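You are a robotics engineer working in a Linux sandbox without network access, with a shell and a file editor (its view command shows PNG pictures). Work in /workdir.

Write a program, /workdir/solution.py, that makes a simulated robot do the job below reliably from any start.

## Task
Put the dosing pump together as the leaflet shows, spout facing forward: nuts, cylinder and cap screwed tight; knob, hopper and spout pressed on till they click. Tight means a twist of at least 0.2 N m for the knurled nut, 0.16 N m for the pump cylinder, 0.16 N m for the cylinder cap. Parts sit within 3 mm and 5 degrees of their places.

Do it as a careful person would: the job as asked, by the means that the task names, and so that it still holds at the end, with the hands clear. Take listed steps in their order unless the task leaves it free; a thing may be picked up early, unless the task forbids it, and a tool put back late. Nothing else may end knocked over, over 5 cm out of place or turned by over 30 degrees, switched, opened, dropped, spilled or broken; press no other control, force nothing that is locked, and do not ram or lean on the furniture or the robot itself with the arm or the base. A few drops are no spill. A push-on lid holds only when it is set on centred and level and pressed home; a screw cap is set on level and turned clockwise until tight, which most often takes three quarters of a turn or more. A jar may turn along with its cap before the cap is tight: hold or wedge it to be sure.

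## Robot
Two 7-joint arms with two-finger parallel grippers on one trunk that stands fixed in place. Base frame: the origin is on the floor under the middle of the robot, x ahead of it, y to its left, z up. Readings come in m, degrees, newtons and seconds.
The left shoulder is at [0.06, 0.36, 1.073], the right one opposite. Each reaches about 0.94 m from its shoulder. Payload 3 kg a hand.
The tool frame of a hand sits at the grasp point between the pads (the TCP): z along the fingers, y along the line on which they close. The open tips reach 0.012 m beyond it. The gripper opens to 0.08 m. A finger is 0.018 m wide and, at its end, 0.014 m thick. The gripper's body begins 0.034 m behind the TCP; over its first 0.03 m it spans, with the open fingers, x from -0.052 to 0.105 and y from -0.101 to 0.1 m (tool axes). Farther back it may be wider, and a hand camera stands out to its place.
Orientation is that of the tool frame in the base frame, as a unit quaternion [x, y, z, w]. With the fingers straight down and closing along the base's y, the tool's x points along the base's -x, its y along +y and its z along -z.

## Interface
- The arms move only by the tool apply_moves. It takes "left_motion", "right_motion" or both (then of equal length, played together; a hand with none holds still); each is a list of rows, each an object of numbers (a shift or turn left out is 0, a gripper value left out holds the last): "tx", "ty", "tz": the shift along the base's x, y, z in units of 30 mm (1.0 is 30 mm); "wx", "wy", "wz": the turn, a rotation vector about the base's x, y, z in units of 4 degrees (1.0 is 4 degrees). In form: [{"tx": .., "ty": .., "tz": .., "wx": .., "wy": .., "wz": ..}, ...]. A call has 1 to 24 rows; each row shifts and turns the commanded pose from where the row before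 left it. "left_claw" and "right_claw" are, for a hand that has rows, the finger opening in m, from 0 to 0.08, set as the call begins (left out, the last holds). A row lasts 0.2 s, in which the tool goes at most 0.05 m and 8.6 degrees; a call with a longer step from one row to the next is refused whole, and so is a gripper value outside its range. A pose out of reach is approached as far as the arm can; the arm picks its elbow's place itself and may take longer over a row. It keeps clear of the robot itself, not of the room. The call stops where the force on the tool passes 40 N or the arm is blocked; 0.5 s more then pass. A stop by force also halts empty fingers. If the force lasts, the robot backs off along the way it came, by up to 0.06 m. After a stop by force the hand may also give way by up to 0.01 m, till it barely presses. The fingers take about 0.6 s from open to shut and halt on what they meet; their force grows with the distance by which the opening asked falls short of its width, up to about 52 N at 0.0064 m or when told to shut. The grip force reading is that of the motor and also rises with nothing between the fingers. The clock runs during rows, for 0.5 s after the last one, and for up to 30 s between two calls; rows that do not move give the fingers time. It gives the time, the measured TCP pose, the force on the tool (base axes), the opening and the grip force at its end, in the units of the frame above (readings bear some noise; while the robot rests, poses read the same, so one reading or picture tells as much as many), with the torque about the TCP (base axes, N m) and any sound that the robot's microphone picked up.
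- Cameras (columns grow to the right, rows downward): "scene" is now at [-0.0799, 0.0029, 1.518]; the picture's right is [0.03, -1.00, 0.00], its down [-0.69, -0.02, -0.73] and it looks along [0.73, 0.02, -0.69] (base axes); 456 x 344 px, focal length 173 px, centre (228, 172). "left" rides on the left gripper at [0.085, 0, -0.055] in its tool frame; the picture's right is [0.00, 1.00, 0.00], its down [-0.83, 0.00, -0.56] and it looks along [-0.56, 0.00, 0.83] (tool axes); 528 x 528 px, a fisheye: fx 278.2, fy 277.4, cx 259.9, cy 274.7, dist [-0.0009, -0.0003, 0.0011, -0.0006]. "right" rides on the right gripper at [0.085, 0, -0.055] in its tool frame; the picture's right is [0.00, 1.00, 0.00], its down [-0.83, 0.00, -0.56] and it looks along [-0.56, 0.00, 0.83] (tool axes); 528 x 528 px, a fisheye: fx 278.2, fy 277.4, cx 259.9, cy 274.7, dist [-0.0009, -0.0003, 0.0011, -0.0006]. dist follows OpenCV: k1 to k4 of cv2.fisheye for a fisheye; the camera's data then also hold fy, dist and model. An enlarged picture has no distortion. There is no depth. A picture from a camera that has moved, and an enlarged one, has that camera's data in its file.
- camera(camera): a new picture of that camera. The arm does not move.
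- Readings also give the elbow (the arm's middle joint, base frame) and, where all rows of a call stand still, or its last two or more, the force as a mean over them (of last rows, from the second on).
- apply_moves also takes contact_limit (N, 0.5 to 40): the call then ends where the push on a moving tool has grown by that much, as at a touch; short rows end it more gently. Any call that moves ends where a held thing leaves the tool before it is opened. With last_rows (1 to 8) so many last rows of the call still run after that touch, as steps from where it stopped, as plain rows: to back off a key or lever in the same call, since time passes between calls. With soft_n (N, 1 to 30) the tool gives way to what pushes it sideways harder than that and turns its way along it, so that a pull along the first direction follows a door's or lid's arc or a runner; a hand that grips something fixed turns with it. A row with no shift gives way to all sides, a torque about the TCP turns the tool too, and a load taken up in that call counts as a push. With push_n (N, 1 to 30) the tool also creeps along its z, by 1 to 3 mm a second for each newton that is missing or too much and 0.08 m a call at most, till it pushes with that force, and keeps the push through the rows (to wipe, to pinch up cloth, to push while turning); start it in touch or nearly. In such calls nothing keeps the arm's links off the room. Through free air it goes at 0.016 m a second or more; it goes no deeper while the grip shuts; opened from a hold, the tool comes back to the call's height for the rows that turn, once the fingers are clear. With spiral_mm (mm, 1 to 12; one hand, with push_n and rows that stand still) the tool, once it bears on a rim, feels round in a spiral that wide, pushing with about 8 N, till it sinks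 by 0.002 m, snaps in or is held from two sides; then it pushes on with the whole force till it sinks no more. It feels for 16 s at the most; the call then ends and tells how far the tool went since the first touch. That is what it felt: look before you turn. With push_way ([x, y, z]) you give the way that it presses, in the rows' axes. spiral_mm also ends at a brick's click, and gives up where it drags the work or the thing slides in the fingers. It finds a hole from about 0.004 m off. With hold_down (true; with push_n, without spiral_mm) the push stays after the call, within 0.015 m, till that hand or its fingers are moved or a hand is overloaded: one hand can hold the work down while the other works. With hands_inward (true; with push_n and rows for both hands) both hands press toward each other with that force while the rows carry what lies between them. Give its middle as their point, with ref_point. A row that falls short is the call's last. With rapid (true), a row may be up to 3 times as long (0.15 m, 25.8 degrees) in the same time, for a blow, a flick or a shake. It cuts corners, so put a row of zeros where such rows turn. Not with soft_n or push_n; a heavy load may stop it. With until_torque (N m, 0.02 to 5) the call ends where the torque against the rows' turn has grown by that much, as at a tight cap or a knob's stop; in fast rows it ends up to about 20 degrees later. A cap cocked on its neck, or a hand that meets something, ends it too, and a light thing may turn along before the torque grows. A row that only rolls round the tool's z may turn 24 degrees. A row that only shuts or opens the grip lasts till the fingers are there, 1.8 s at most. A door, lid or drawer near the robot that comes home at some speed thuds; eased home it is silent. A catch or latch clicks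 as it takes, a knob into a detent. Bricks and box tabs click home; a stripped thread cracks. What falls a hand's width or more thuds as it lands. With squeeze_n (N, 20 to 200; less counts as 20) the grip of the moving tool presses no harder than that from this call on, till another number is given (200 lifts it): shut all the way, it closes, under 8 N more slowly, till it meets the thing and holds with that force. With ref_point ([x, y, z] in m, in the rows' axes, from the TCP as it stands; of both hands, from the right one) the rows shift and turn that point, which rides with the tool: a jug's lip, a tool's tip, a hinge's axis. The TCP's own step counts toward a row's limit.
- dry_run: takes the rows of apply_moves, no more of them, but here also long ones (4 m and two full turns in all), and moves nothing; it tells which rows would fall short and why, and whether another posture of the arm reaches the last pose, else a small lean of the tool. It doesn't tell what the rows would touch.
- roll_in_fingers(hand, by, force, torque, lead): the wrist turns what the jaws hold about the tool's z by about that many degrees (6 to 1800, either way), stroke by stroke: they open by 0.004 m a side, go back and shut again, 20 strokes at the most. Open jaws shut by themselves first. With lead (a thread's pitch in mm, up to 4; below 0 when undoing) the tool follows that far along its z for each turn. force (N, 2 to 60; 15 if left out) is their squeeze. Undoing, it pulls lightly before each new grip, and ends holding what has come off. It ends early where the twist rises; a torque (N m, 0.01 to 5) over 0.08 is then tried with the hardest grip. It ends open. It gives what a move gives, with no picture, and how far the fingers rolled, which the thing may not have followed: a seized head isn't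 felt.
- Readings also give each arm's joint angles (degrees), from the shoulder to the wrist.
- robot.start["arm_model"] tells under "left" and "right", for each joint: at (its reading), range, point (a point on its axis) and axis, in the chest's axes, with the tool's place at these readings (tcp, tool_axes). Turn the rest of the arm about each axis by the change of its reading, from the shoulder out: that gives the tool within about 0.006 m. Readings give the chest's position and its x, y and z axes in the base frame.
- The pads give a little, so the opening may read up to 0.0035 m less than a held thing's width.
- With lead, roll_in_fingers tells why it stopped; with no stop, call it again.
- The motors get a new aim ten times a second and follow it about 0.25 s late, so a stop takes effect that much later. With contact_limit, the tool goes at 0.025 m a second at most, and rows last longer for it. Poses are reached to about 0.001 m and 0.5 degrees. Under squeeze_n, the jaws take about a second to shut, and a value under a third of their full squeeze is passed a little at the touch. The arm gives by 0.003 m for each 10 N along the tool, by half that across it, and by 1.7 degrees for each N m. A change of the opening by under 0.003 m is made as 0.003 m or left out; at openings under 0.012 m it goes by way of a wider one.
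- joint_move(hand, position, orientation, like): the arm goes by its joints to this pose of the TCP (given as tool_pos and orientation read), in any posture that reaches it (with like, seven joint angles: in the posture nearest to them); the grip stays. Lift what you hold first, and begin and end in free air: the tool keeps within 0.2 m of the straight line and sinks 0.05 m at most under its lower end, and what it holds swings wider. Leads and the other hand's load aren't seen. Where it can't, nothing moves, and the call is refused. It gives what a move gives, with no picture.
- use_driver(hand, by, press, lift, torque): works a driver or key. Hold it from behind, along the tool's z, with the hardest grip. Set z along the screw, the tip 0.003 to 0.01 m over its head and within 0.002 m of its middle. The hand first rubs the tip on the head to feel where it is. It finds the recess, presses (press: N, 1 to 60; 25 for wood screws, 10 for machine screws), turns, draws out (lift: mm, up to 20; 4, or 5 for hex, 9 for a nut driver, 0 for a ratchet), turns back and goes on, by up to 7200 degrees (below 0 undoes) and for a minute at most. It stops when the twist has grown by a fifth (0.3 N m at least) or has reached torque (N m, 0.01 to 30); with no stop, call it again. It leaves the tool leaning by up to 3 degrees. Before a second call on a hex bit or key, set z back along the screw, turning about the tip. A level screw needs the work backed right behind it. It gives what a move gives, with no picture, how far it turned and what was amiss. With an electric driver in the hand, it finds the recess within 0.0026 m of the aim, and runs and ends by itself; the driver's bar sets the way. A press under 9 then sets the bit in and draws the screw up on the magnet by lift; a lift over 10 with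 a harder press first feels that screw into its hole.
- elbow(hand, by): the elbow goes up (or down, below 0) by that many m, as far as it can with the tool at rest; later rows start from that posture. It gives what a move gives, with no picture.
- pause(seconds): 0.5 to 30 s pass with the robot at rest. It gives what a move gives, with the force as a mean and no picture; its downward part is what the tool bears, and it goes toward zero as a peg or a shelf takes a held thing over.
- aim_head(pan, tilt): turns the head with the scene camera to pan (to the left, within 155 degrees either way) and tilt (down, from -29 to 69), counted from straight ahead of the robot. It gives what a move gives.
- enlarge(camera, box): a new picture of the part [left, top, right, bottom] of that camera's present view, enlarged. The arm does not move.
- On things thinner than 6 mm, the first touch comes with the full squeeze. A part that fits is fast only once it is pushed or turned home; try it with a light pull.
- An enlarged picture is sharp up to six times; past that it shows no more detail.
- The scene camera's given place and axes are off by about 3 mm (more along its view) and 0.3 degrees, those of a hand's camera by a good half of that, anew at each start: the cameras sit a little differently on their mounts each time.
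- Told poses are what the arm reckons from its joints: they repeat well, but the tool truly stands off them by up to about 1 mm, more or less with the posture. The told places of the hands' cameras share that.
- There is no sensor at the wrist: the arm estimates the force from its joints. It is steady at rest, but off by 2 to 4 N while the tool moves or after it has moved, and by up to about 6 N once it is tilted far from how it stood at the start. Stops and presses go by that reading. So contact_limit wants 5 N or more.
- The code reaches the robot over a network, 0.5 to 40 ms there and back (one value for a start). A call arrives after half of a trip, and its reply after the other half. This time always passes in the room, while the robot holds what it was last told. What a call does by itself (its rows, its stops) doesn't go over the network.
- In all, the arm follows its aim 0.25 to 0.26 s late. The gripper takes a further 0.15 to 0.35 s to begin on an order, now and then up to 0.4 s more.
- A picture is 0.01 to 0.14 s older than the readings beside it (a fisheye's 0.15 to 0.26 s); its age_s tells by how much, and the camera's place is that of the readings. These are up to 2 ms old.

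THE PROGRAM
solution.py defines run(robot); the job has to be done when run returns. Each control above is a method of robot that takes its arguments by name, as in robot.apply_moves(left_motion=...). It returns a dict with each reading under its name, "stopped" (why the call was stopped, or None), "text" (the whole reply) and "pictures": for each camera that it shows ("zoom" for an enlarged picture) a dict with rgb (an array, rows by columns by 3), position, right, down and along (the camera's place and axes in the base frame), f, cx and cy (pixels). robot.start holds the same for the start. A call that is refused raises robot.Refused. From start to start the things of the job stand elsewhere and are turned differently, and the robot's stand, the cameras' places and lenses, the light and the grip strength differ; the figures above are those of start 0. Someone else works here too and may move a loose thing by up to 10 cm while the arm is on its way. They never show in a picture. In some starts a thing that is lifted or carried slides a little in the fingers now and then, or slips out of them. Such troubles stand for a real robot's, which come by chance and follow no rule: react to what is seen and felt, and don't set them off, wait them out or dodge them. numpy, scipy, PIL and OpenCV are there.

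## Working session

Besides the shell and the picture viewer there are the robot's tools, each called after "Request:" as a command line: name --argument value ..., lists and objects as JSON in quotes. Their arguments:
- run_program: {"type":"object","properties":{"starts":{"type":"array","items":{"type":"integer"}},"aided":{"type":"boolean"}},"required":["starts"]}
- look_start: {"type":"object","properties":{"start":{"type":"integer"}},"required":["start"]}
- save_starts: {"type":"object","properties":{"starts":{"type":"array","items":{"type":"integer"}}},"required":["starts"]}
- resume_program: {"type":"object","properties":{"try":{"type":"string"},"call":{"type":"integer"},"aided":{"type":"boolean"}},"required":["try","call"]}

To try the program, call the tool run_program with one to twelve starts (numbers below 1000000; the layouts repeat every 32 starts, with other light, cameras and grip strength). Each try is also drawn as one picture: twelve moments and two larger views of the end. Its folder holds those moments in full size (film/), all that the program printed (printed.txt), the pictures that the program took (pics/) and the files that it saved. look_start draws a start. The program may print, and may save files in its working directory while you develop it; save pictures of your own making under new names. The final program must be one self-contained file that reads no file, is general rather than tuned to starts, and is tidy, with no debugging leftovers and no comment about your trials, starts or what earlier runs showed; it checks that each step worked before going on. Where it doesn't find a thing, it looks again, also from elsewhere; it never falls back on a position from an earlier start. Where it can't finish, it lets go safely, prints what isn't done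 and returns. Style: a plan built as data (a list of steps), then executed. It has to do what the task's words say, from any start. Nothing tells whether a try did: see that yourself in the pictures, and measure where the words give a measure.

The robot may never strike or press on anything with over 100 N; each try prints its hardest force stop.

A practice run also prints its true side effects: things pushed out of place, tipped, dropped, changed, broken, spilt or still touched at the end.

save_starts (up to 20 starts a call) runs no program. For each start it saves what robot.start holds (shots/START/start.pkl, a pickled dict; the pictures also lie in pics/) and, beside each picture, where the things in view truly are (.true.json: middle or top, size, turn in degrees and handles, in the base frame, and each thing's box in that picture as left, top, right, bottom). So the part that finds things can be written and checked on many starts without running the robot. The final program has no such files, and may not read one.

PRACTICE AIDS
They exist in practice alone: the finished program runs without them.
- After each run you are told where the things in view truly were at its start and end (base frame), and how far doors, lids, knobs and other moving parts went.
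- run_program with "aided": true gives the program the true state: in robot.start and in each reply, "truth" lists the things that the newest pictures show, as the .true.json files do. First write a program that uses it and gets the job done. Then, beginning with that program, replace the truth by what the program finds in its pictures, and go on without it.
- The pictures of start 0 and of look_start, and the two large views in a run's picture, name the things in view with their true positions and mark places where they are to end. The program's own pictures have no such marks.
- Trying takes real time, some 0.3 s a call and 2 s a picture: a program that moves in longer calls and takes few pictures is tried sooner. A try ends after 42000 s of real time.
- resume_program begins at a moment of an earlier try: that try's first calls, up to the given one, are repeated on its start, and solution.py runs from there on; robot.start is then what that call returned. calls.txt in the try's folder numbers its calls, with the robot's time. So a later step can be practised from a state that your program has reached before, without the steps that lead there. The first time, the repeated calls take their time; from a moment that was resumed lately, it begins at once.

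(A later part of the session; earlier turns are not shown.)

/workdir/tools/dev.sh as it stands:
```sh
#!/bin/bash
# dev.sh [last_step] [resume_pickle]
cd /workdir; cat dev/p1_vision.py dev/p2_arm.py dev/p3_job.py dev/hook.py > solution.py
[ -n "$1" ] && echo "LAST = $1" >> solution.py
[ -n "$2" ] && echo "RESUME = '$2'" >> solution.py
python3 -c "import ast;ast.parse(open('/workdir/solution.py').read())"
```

```bash
cd /workdir; sed -n 820,1200p dev/p3_job.py; cat dev/hook.py
```

```text
        shift = self.WAYS[way, 0] * self.LENGTHS[length]
        return STUD * self.SIDES[side, 0, 0], np.array([shift.real, shift.imag, 0])

    @staticmethod
    def pull(bench, u, shift):
        stud, posts = place_of(bench.site(u, 60)), bench.posts()
        posts = posts[np.linalg.norm(posts[:, :2] - stud[:2], axis=1) > MM]
        poses = np.array([frame(stud, pointing(yaw)) for yaw in range(0, 360, 10)])
        across = np.abs(poses[:, :3, 0] @ shift) / np.linalg.norm(shift)
        stages = [frame(share * shift) @ poses for share in (0, 0.5, 1)]
        costs = np.array([np.max([hand.drawbacks(stage, 0.04, posts) for stage in stages], 0)
                          + 2 * across + np.abs(hand.roll(poses) - hand.wrist) / 200 + 2 * (hand is not bench.busy)
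                          for hand in bench.hands])
        which, index = np.unravel_index(np.argmin(costs), costs.shape)
        hand = bench.use(bench.hands[which])
        hand.travel(raised(poses[index], 60 * MM), claw=0.04)
        bench.measure_stand(hand, stud + lattice((-60, 60), (-60, 60), (-46, 19)))
        grasp = frame(place_of(bench.site(u, 60)), poses[index, :3, :3])
        if hand.feel(raised(grasp, 40 * MM), grasp):
            raise Setback("the fingers met something on the way to the stud")
        hand.close_on(7.5 * MM, 200)
        hand.move(raised(grasp, 8 * MM), frame(shift + 8 * MM * UP) @ grasp, contact_limit=36)
        hand.move(frame((*hand.aim[:2, 3], grasp[2, 3]), grasp[:3, :3]), stride=4 * MM)
        hand.move(claw=0.04, still=1)
        bench.stand = frame(place_of(hand.pose) - place_of(grasp)) @ bench.stand
        hand.rise(45 * MM)

    def do(self, bench):
        for most in (5, 5, 5, 5, 4, 3, 2, 1):
            pull = self.best_pull(bench, most)
            if pull is None:
                return
            self.pull(bench, *pull)
            bench.find_stand()


def best_of(bench, poses, width, posts, watched=None):
    """The hand, and which of these tool poses, with the fewest drawbacks."""
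    costs = np.array([hand.drawbacks(poses, width, posts, watched) + np.abs(hand.roll(poses) - hand.wrist) / 100
                      + 5 * (hand is not bench.busy) for hand in bench.hands])
    which, index = np.unravel_index(np.argmin(costs), costs.shape)
    if costs.min() > 2 * HOPELESS:
        raise Setback("no hand gets there")
    return bench.use(bench.hands[which]), index


def hover_over(bench, part, height, width, above=35):
    """Brings a hand upright over a fitted part and measures the stand there.

    Gives the hand, and its pose with the TCP on the part's axis at this height (mm) over the table."""
    u = part.pose[0, 3] / MM
    poses = np.array([frame(place_of(bench.site(u, height)), pointing(yaw)) for yaw in range(0, 360, 5)])
    hand, index = best_of(bench, poses, width, bench.posts(part),
                          moved(bench.stand @ part.pose, UP * part.model.height))
    hand.travel(raised(poses[index], above * MM), claw=width)
    bench.measure_stand(hand, part.model.box(bench.stand @ part.pose, 18 * MM), without=part)
    return hand, frame(place_of(bench.site(u, height)), poses[index, :3, :3])


def push_down(bench, part, depths):
    """Pushes on a fitted part with the fingertips, by these further depths (mm) or till it clicks."""
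    top = (part.pose[2, 3] + part.model.height) / MM
    hand, pose = hover_over(bench, part, top + 12, max(0, GRIPS[part.kind].width - 16) * MM)
    hand.settle(raised(pose, 12 * MM))
    hand.clicked, bias = False, hand.force
    hand.feel(raised(hand.aim, -16 * MM))
    for depth in depths:
        giving = np.clip(hand.force - bias, -10, 10) * (0.15 * MM, 0.15 * MM, 0)
        if hand.clicked or hand.move(frame(giving - depth * MM * UP) @ hand.aim, stride=9 * MM, firmly=True):
            break
    hand.move(frame((*hand.aim[:2, 3], pose[2, 3] + 35 * MM), hand.aim[:3, :3]), still=2)
    hand.resume_aim()
    return hand.clicked


class Align:
    """Turns a part about its axis till it faces the stand's front; once it has clicked, it won't turn."""

    def __str__(self):
        return "turning it to face forward"

    def do(self, bench, part):
        grip, holds = GRIPS[part.kind], np.vstack(part.holds())
        opening = (grip.width + 9) * MM
        for _ in range(0 if part.fast else 3):
            hand, index = best_of(bench, bench.stand @ part.pose @ holds, opening, bench.posts(part))
            hand.travel(raised(bench.stand @ part.pose @ holds[index], 40 * MM), claw=opening)
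            seen, wanted = bench.inspect(hand, part), bench.stand @ part.pose
            error = 0 if seen is None else wrapped(yaw_of(seen) - yaw_of(wanted))
            if abs(error) < 2:
                return
            grasp = wanted @ upright((0, 0, 0), error) @ holds[index]
            if hand.feel(raised(grasp, 35 * MM), grasp):
                raise Setback(f"the fingers met something on the way to the {part.kind}")
            hand.close_on(grip.width * MM, grip.squeeze)
            hand.move(wanted @ holds[index], still=1)
            hand.move(claw=opening, still=1)


class Press:
    """Presses a part on till it clicks."""

    def __str__(self):
        return "pressing it on"

    def do(self, bench, part):
        part.fast = part.fast or push_down(bench, part, (4, 4, 4, 3, 9))
        if not part.fast:
            raise Setback(f"the {part.kind} didn't click")


@dataclass
class Screw:
    """Runs a part down its thread in long strokes of the wrist, then tightens it to the torque."""
    height: float   # of the TCP over the table, mm
    degrees: float  # about how far it turns
    pitch: float
    torque: float   # from which on it counts as tight
    STROKE = 264
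    MARGINS = (0.3, 0.3, 0.3, 0.2, 0.15, 0.15)  # the twist's reading is coarse; the lesser ones are for jaws that slip

    def __str__(self):
        return "screwing it tight"

    def do(self, bench, part):
        opening = (GRIPS[part.kind].width + 10) * MM
        hand, pose = hover_over(bench, part, self.height, opening)
        hand.move(raised(pose, 25 * MM))
        hand.settle(pose)
        back = hand.wrist - self.STROKE / 2
        for _ in range(int(self.degrees / self.STROKE) + 1):
            hand.spin(back, claw=opening)
            back = -self.STROKE
            if hand.spin(self.STROKE, claw=0, squeeze_n=22, until_torque=0.45):
                break
        tight = any(hand.screw_home(self.torque + margin, self.pitch, opening) for margin in self.MARGINS)
        hand.rise(40 * MM, claw=opening, still=2)
        hand.resume_aim()
        if not tight:
            raise Setback(f"the {part.kind} didn't come tight")


@dataclass
class Mount:
    """Brings a part to its place; heights are those of its foot over the table, in mm."""
    kind: str
    u: float        # its place along the stand
    entry: float    # where it meets what guides it
    release: float  # where it is let go
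    home: float     # where it ends
    finish: tuple = ()  # what is done to it then
    pin: str = ""   # the pin that it is aimed at, if it goes over one
    slack: float = 2.5  # how far over its home it may stay

    def __str__(self):
        side = "" if self.u == 0 else " on the IN side" if self.u < 0 else " on the OUT side"
        return ", ".join([f"setting the {self.kind} in{side}", *map(str, self.finish)])

    def choose(self, bench, part):
        """The cost, the hand, its hold and the part's turn at its place that have the fewest drawbacks."""
        grip, posts = GRIPS[self.kind], bench.posts(part)
        options = [(np.inf,)]
        for hand in [hand for hand in bench.hands if not part.fallen and hand is not part.holder]:
            for holds in part.holds():
                picks, places = part.pose @ holds, bench.site(self.u, self.release) @ holds
                reach = min(hand.reach_to_spare(picks).max(), hand.reach_to_spare(places).max())
                if reach < 0 or off_centre(holds[0]) > 10 * MM or skewed(holds[0]):
                    continue
                picking = cost_of_taking(bench, hand, part, holds, posts) + abs(lean_of(holds[0])) / 12
                placing = hand.drawbacks(places, (grip.width + 10) * MM, posts,
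                                         place_of(bench.site(self.u, self.entry)))
                cost = picking[:, None] + placing + np.abs(hand.roll(picks)[:, None] - hand.roll(places)) / 100
                i, j = np.unravel_index(np.argmin(cost), cost.shape)
                options.append((cost[i, j], hand, holds[i], holds[j] @ inverse(holds[i])))
        return min(options, key=lambda option: option[0])

    def take(self, bench):
        for bearable in HOPELESS * np.array([1, 2, 2, 2, 2]):
            part = bench.find(self.kind)
            cost, *choice = self.choose(bench, part)
            if cost < bearable:
                hand, hold, turning = choice
                pick_up(bench, hand, part, hold)
                hand.load.goal = frame((self.u * MM, 0, self.home * MM)) @ turning
                return hand
            rearrange(bench, part)
        raise Setback(f"no hand can take the {self.kind} to its place")

    def aim(self, bench, hand):
        """Carries the part over its place, and measures both; gives the part's pose at the entry."""
        load, model = hand.load, MODELS[self.kind]
        entry = raised(load.goal, (self.entry - self.home) * MM)
        offsets = [(0, -65, 17), (0, 65, 17)] if model.length else [(0, 0, 25)]
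        hovers = np.array([bench.stand @ entry @ frame(np.multiply(offset, MM)) for offset in offsets])
        tools = hovers @ inverse(load.grip)
        costs = hand.drawbacks(tools, hand.width, bench.posts()) + lack(hovers[:, 0, 3] - bench.front, 0.15, 0.04)
        hand.travel(tools[np.argmin(costs)])
        bench.measure_load(hand)
        if model.length:
            picture = bench.measure_stand(hand, model.box(bench.site(0, 14), 30 * MM))
        else:
            picture = bench.measure_stand(hand, moved(bench.stand @ entry, lattice((-32, 32), (-32, 32), -8)))
        entry = bench.stand @ entry
        if self.pin:
            pin = min((bench.site(u, self.entry) for u in ((-STUD, STUD) if model.length else [self.u])),
                      key=lambda pose: apart(place_of(pose), picture.eye))
            tip = fit([picture], group([PINS[self.pin]]), pin, (1.5 * MM, 1.5 * MM, 0.03 * MM, 0.3, 0.3, 1e-3), 2 * MM)
            if tip.support > 0.35:
                entry[:2, 3] += tip.pose[:2, 3] - pin[:2, 3]
        return entry

    def lower(self, bench, hand, pose, height):
        """Lowers the part from a pose to a height (mm), and wiggles it off what it catches on.

        Gives the pose into which its guides have led it, or None if it stays caught."""
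        part, bottom, caught = hand.load.part, TABLE + height * MM, pose[2, 3]

        def tool_at(z):
            return frame((*pose[:2, 3], z), pose[:3, :3]) @ inverse(hand.load.grip)

        for radius, swinging in ((2, True), (2, False), (3, True), (3, False), (0, False)):
            hand.move(tool_at(bottom - 1.2 * MM), contact_limit=14 if part.model.length else 9, still=1)
            if part.model.length:
                bench.measure_load(hand)
            now = hand.pose @ hand.load.grip
            spine = moved(now, part.spine())
            highest, low_end = spine[:, 2].max(), spine[np.argmin(spine[:, 2])]
            if highest < caught - 1.5 * MM:
                pose, caught = levelled(now), highest
            if highest < bottom + 1.8 * MM:
                return pose
            if radius:
                hand.move(tool_at(highest + 0.5 * MM), contact_limit=25)
                one_end_in = highest > low_end[2] + 2.5 * MM
                hand.wiggle(4 * MM, radius * MM, low_end if swinging and one_end_in else None, contact_limit=25)
        return None

    def set_in(self, bench):
        hand = bench.busy
        if hand.load and (hand.load.goal is None or hand.load.tries == 2):
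            set_down(bench, hand)
        if not hand.load:
            hand = self.take(bench)
        hand.load.tries += 1
        entry, plate = self.aim(bench, hand), MODELS[self.kind].length > 0
        if plate:
            hand.move(raised(entry, 17 * MM) @ inverse(hand.load.grip))
        hand.settle(raised(entry, 4 * MM) @ inverse(hand.load.grip))
        hand.clicked, pose = False, entry
        for height in (*(STUD_STAGES if plate else ()), self.release):
            pose = self.lower(bench, hand, pose, height)
            if pose is None:
                hand.rise(entry[2, 3] + 8 * MM - (hand.pose @ hand.load.grip)[2, 3], contact_limit=25)
                raise Setback(f"the {self.kind} didn't go in")
        part = Part(self.kind, hand.load.goal, hand.clicked)
        bench.fitted.append(part)
        hand.load = None
        hand.move(claw=hand.width + 10 * MM, still=1)
        hand.rise((110 if plate else 35) * MM, still=2)
        hand.resume_aim()
        return part

    def locate(self, bench, part, hand=None):
        """Where the part sits on the stand, at a second look if need be; if it isn't there, it counts as fallen."""
        height = max(self.entry + 30, *((other.pose[2, 3] + other.model.height) / MM - 10 for other in bench.fitted))
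        for _ in range(2):
            hand = hand or hover_over(bench, part, height, 0.08, 70 if part.model.length else 0)[0]
            seen = bench.inspect(hand, part)
            if seen is not None:
                return seen
            bench.snags.append(hand.pose)
            hand = None
        bench.fitted.remove(part)
        bench.lose(self.kind, bench.stand @ part.pose)
        raise Setback(f"the {self.kind} is not at its place")

    def check(self, bench, part):
        """Makes sure that the part is at home; one that only has to be set in is else taken out again."""
        seen = self.locate(bench, part, bench.busy)
        if moved(seen, part.spine())[:, 2].max() > TABLE + (self.home + self.slack) * MM:
            if not self.finish:
                bench.fitted.remove(part)
                bench.loose.insert(0, Part(self.kind, seen))
            raise Setback(f"the {self.kind} sits too high")
        if part.model.nozzle and abs(wrapped(yaw_of(seen) - yaw_of(bench.stand))) > 5:
            raise Setback(f"the {self.kind} doesn't face forward")

    def do(self, bench):
        part = next((part for part in bench.fitted
                     if part.kind == self.kind and abs(part.pose[0, 3] - self.u * MM) < MM), None)
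        if part is None:
            part = self.set_in(bench)
        else:
            self.locate(bench, part)
        for action in self.finish:
            action.do(bench, part)
        self.check(bench, part)


SCREW_NUT = Screw(height=84, degrees=2200, pitch=1.25, torque=0.2)
SCREW_CYLINDER = Screw(height=128, degrees=720, pitch=1.5, torque=0.16)
SCREW_CAP = Screw(height=144, degrees=720, pitch=1.5, torque=0.16)
PLAN = [
    Survey(),
    BringNear(),
    Mount("block", 0, entry=79, release=14, home=14, pin="stud"),
    Mount("seat", -PORT, entry=44, release=38, home=26),
    Mount("seat", PORT, entry=44, release=38, home=26),
    Mount("ball", -PORT, entry=47, release=47, home=32),
    Mount("ball", PORT, entry=47, release=47, home=32),
    Mount("gasket", 0, entry=79, release=55.5, home=44, pin="stud", slack=9),
    Mount("cover", 0, entry=79, release=47, home=47, pin="stud"),
    Mount("nut", -STUD, entry=79, release=75, home=67, pin="stud", finish=(SCREW_NUT,)),
    Mount("nut", STUD, entry=79, release=75, home=67, pin="stud", finish=(SCREW_NUT,)),
    Mount("cylinder", 0, entry=67, release=61, home=57, finish=(SCREW_CYLINDER,)),
    Mount("piston", 0, entry=133, release=72, home=72),
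    Mount("cap", 0, entry=172, release=128, home=124, pin="rod", finish=(SCREW_CAP,)),
    Mount("knob", 0, entry=172, release=165, home=164, pin="rod", finish=(Press(),)),
    Mount("hopper", -PORT, entry=67, release=58, home=57, finish=(Press(),)),
    Mount("spout", PORT, entry=67, release=58, home=57, finish=(Align(), Press())),
]
ATTEMPTS = 10


def carry_out(step, bench, refused):
    """Does a step, with further attempts after setbacks; tells whether it is done."""
    bench.snags.clear()
    for attempt in range(ATTEMPTS):
        try:
            if attempt:
                bench.recover()
            step.do(bench)
            return True
        except (Setback, refused) as trouble:
            print(f"Setback in {step}: {trouble}")
        except Lost as trouble:
            print(f"Giving up {step}: {trouble}")
            break
    return False


def run(robot):
    bench = Bench(robot)
    remaining = list(PLAN)
    while remaining and carry_out(remaining[0], bench, robot.Refused):
        print(f"Done: {remaining.pop(0)}")
    for step in remaining:
        print(f"Not done: {step}")
    try:
        if remaining:
            bench.recover()
        if bench.busy and bench.busy.load:
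            set_down(bench, bench.busy)
        bench.use(None)
    except (Setback, robot.Refused) as trouble:
        print(f"Not done: taking the hands away ({trouble})")


# ================================================================ development hook (not part of the final program)
import os, pickle, time as _time
np.set_printoptions(precision=4, suppress=True, linewidth=200)
_LOG = open("log.txt", "w", buffering=1)
_G = dict(n=0, t=0.0, truth=None, pic=0, bench=None, fits=[], picture=None, depth=0)
print_ = print
def log(*a):
    _log_fits(); print_(f"[{_G['n']:4d} {_G['t']:6.1f}]", *a, file=_LOG)
def _mm(v, d=1): return np.round(np.asarray(v, float) / MM, d).tolist()

class Spy:
    def __init__(self, robot): self._r = robot; self.start = robot.start; self.Refused = robot.Refused
    def __getattr__(self, name):
        f = getattr(self._r, name)
        def call(**kw):
            _G['n'] += 1
            try: reply = f(**kw)
            except self.Refused as e:
                log('REFUSED', name, e); raise
            if 'truth' in reply and name in ('camera', 'enlarge'): _G['truth'] = reply['truth']
            if name in ('camera', 'enlarge'):
                _G['data'] = reply['pictures']['zoom' if name == 'enlarge' else kw['camera']]
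                return reply
            t0, _G['t'] = _G['t'], reply.get('t', _G['t'])
            side = kw.get('hand') or ('left' if 'left_motion' in kw else 'right')
            rows = kw.get(side + '_motion', [])
            opts = {k.replace(side + '_', ''): (round(v, 4) if isinstance(v, float) else v) for k, v in kw.items() if not k.endswith('_motion') and k != 'hand'}
            pose = frame(reply[side + '_tool_pos'], Rotation.from_quat(reply[side + '_orientation']).as_matrix())
            extra = [l[:260] for l in reply['text'].split('\n') if l.strip() and not l.startswith(('t:', 'left_', 'right_', 'left joints', 'right joints', 'chest', 'head'))]
            log(f"  {side[0].upper()} {name[:5]} r{len(rows)} dt{_G['t'] - t0:.1f}", opts or '', _mm(pose[:3, 3]), f"y{heading(pose):.0f} l{lean_of(pose):.0f} q7 {reply[side + '_joint angles'][6]:.0f} ez{reply[side + '_elbow'][2]:.2f} Q<{','.join(f'{v:.0f}' for v in reply[side + '_joint angles'][:6])}>",
                'F', reply[side + '_force'], f"T{reply[side + '_wrist_torque'][2]:.2f}", f"w{reply[side + '_width'] / MM:.1f}", *extra)
            return reply
        return call

def _state(b):
    P = lambda p: (p.kind, p.pose.copy(), p.fast, p.stray, p.doubted, p.holder and p.holder.side)
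    return dict(stand=b.stand, loose=[P(p) for p in b.loose], fitted=[P(p) for p in b.fitted], last_seen=dict(b.last_seen), trays=dict(b.trays), front=b.front, back=b.back, snags=list(b.snags), terraces=list(b.terraces), stand_moved=b.stand_moved,
                busy=b.busy and b.busy.side,
                hands=[dict({k: v for k, v in h.__dict__.items() if k not in ('robot', 'bench', 'lens', 'load')}, lens=dict(h.lens.__dict__, rgb=np.zeros((528, 528, 0))),
                            load=h.load and (P(h.load.part), h.load.grip, h.load.goal, h.load.width)) for h in b.hands])
def _restore(robot, s):
    b = Bench.__new__(Bench); hs = []
    for d in s['hands']:
        h = Hand.__new__(Hand); h.__dict__.update(d); h.robot, h.bench = robot, b
        h.lens = Picture.__new__(Picture); h.lens.__dict__.update(d['lens'])
        h.load = d['load'] and Load(Part(*d['load'][0][:5]), d['load'][1], (d['load'][3:] or [h.width])[0], d['load'][2]); h.parked = d.get('parked', d['side'] != s['busy']); hs.append(h)
    b.hands = b.left, b.right = tuple(hs)
    b.busy = s['busy'] and getattr(b, s['busy'])
    b.stand, b.last_seen, b.trays, b.front = s['stand'], s['last_seen'], s['trays'], s['front']
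    b.back = s.get('back', 0.95)
    b.snags, b.stand_moved, b.terraces = s.get('snags', []), s.get('stand_moved', False), s.get('terraces', [])
    b.loose, b.fitted = ([Part(*p[:4], len(p) > 4 and p[4] is True, getattr(b, p[5]) if len(p) > 5 and p[5] else None) for p in s[k]] for k in ('loose', 'fitted'))
    return b

def _flush():
    _log_fits()
    p = _G['picture']
    if p is None: return
    im = np.clip(p.rgb * 175, 0, 255).astype(np.uint8)[:, :, ::-1].copy()
    raw = im.copy()
    for model, seen, points in _G['fits']:
        for q in p.project(points): cv2.circle(im, tuple(np.round(q).astype(int).tolist()), 1, (255, 0, 255) if seen.support > .3 else (0, 200, 255), -1)
    cv2.imwrite(f"v/{_G['pic']:03d}.jpg", im, [1, 85])
    _G['picture'], _G['fits'] = None, []

def _watch(name):
    old = getattr(Hand, name)
    def new(self, *a):
        _flush()
        p = old(self, *a)
        _G['pic'] += 1; _G['picture'] = p
        d = dict(_G['data']); d['rgb'] = cv2.imencode('.png', np.asarray(d['rgb']), [16, 1])[1]
        pickle.dump(dict(data=d, pose=p.pose, side=self.side, state=_state(_G['bench']), truth=_G['truth'], n=_G['n']), open(f"v/{_G['pic']:03d}.pkl", 'wb'))
        log(f"picture {_G['pic']} {self.side} {name} f{p.focal[0]:.0f}")
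        return p
    setattr(Hand, name, new)
_watch('view'); _watch('closeup')

def _true(kind, near):
    ts = [t for t in _G['truth'] or [] if t['name'].split()[-1].rstrip('0123456789_') == kind or t['name'].split()[1:2] == [kind]]
    return min(ts, key=lambda t: apart(t['centre'], near)) if ts else None
def _against(kind, pose):
    t = _true(kind, place_of(pose))
    if t is None: return ''
    m = MODELS[kind]
    c = moved(pose, (0, -0.0205 if kind == 'spout' else 0, m.height / 2))
    return f"| err {_mm(c[:2] - t['centre'][:2])} z {_mm(pose[2, 3] - t['foot_top_z'][0])} yaw {wrapped(yaw_of(pose) - t['yaw'], m.period) if m.period else 0:.1f} tilt {t.get('tilt')}"

_fit = fit
_BEST = {}
def _log_fits():
    for kind, (score, text, drawn) in _BEST.items():
        print_(f"[{_G['n']:4d} {_G['t']:6.1f}]", text, file=_LOG)
        p, model, seen = drawn
        if _G['picture'] is not None and p.rgb is _G['picture'].rgb:
            _G['fits'].append((model, seen, moved(seen.pose, outline(p, model, seen.pose)[0])))
    _BEST.clear()
def fit(pictures, model, guess, spread=None, slide=3 * MM, axes=None):
    seen = _fit(pictures, model, guess, spread, slide, axes)
    if _G['depth'] >= 10: return seen
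    picture = pictures[-1]
    kind = next((k for k, m in MODELS.items() if m.shapes is model.shapes), None)
    if kind is None and model.shapes[0] is MODELS['stand']: kind = 'stand'
    score = seen.score if _G['depth'] else seen.support
    if (score > 0.2 or not _G['depth']) and score >= _BEST.get(kind, [0])[0]:
        _BEST[kind] = (score, f"    fit {kind} sup {seen.support:.2f} col {seen.colour:.2f} m {seen.merit:.0f} at {_mm(place_of(seen.pose))} yaw {yaw_of(seen.pose):.1f} tilt {tilt_of(seen.pose):.1f} shift {_mm(place_of(seen.pose) - place_of(guess))} "
                       + (_against(kind, seen.pose) if kind and kind != 'tray' else ''), (picture, model, seen))
    return seen
def _deep(f):
    def g(*a, **k):
        _G['depth'] += 1
        try: return f(*a, **k)
        finally: _G['depth'] -= 1
    return g
detect = _deep(detect)
_detect_stray = detect_stray
def _true_stray(kind, model, pose):
    c = moved(pose, (0, -0.0205 if kind == 'spout' else 0, model.height / 2))
    t = _true(kind, c)
    return '| no truth' if t is None else f"| err {_mm(c - t['centre'], 0)} tilt {t.get('tilt')}"
def detect_stray(pictures, model, area, floor, is_new, count):
    _G['depth'] += 10; t = _time.process_time()
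    try: found = _detect_stray(pictures, model, area, floor, is_new, count)
    finally: _G['depth'] -= 10
    kind, seen = next(k for k, m in MODELS.items() if m is model), best(found, 'merit')
    if found:
        log(f"    fit stray {kind} x{len(pictures)} m {sorted((round(s.merit) for s in found), reverse=True)} sup {seen.support:.2f} col {seen.colour:.2f} mid {_mm(middle_of(model, seen.pose), 0)} tilt {tilt_of(seen.pose):.0f}",
            _true_stray(kind, model, seen.pose), f"cpu {_time.process_time() - t:.1f}")
        _G['fits'].append((model, seen, moved(seen.pose, outline(pictures[-1], model, seen.pose)[0])))
    return found
_best_move, _set_down, _choose = best_move, set_down, Mount.choose
def best_move(bench, part, may_offer=False):
    t = _time.process_time(); r = _best_move(bench, part, may_offer)
    log(f"plan move {part.kind} tilt {tilt_of(part.pose):.0f} at {_mm(middle_of(part.model, part.pose), 0)} cost {r[0]:.1f}",
        r[1] and f"{r[1].side} lean {lean_of(part.pose @ r[2]):.0f} heading {heading(part.pose @ r[2]):.0f} waist {r[2][2, 3] / MM:.0f} skew {np.degrees(np.arcsin(r[2][2, 1])):.0f} {r[3].__name__}", f"cpu {_time.process_time() - t:.1f}")
    return r
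def set_down(bench, hand):
    log('set down', hand.load.part.kind); _set_down(bench, hand); log('is down', _mm(place_of(bench.loose[0].pose), 0), f"tilt {tilt_of(bench.loose[0].pose):.0f}")
def _choose_logged(self, bench, part):
    r = _choose(self, bench, part); log(f"plan mount {part.kind} tilt {tilt_of(part.pose):.0f} cost {r[0]:.1f}"); return r
Mount.choose = _choose_logged

_print = print
def print(*a, **k):
    if not str(a[0]).startswith(('Done', 'Not done')) or 'spout' in str(a[0]): _print(*[str(x)[:130] for x in a], **k)
    if 'file' not in k: log('>>>', *a)

_carry_out = carry_out
def carry_out(step, bench, refused):
    _G['bench'] = bench
    index = next(i for i, s in enumerate(_FULL) if s is step)
    pickle.dump(dict(_state(bench), step=index, n=_G['n']), open(f"s{index:02d}.pkl", 'wb'))
    log(f"=== step {index}: {step}   cpu {_time.process_time():.0f} wall {_time.time() - _G['t0']:.0f}")
    return _carry_out(step, bench, refused)

_FULL, _run, _Bench = list(PLAN), run, Bench
def run(robot):
    global Bench
    os.makedirs('v', exist_ok=True); _G['t0'] = _time.time()
    spy = Spy(robot)
    if RESUME:
        s = pickle.load(open(RESUME, 'rb')); _G['n'] = s['n']
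        b = _restore(spy, s); Bench = lambda robot: b
        PLAN[:] = PLAN[s['step']:LAST]
    else:
        PLAN[:] = PLAN[:LAST]
    try: _run(spy)
    finally:
        _flush(); log(f"end cpu {_time.process_time():.0f} wall {_time.time() - _G['t0']:.0f}")
RESUME, LAST = None, None
```

```bash
cd /workdir; cat /tmp/fz1.txt | cut -c1-160 | tail -12; pkill -f t_fuzz; tools/dev.sh; python3 tools/lint.py 120
```

```text
200 1 troubles 24 setbacks 22
201 9 troubles 36 setbacks 36
202 5 troubles 32 setbacks 26
203 10 troubles 34 setbacks 32
204 23 troubles 25 setbacks 23 Not done: setting the nut in on the IN side, screwing it tight {'force': 5, 'stand': 3, 'the arm fell short': 1, 'refused': 1}
205 17 troubles 27 setbacks 23
206 17 troubles 23 setbacks 22
207 3 troubles 43 setbacks 35
208 28 troubles 23 setbacks 23
209 22 troubles 15 setbacks 14 Not done: setting the seat in on the IN side {'loose': 5, 'force': 2, 'refused': 1, 'the arm fell short': 1, 'the held thing left
unused local edges eye
unused local edges eye
dev/p1_vision.py 822 long: 0 []
dev/p2_arm.py 359 long: 0 []
dev/p3_job.py 1176 long: 0 []
```

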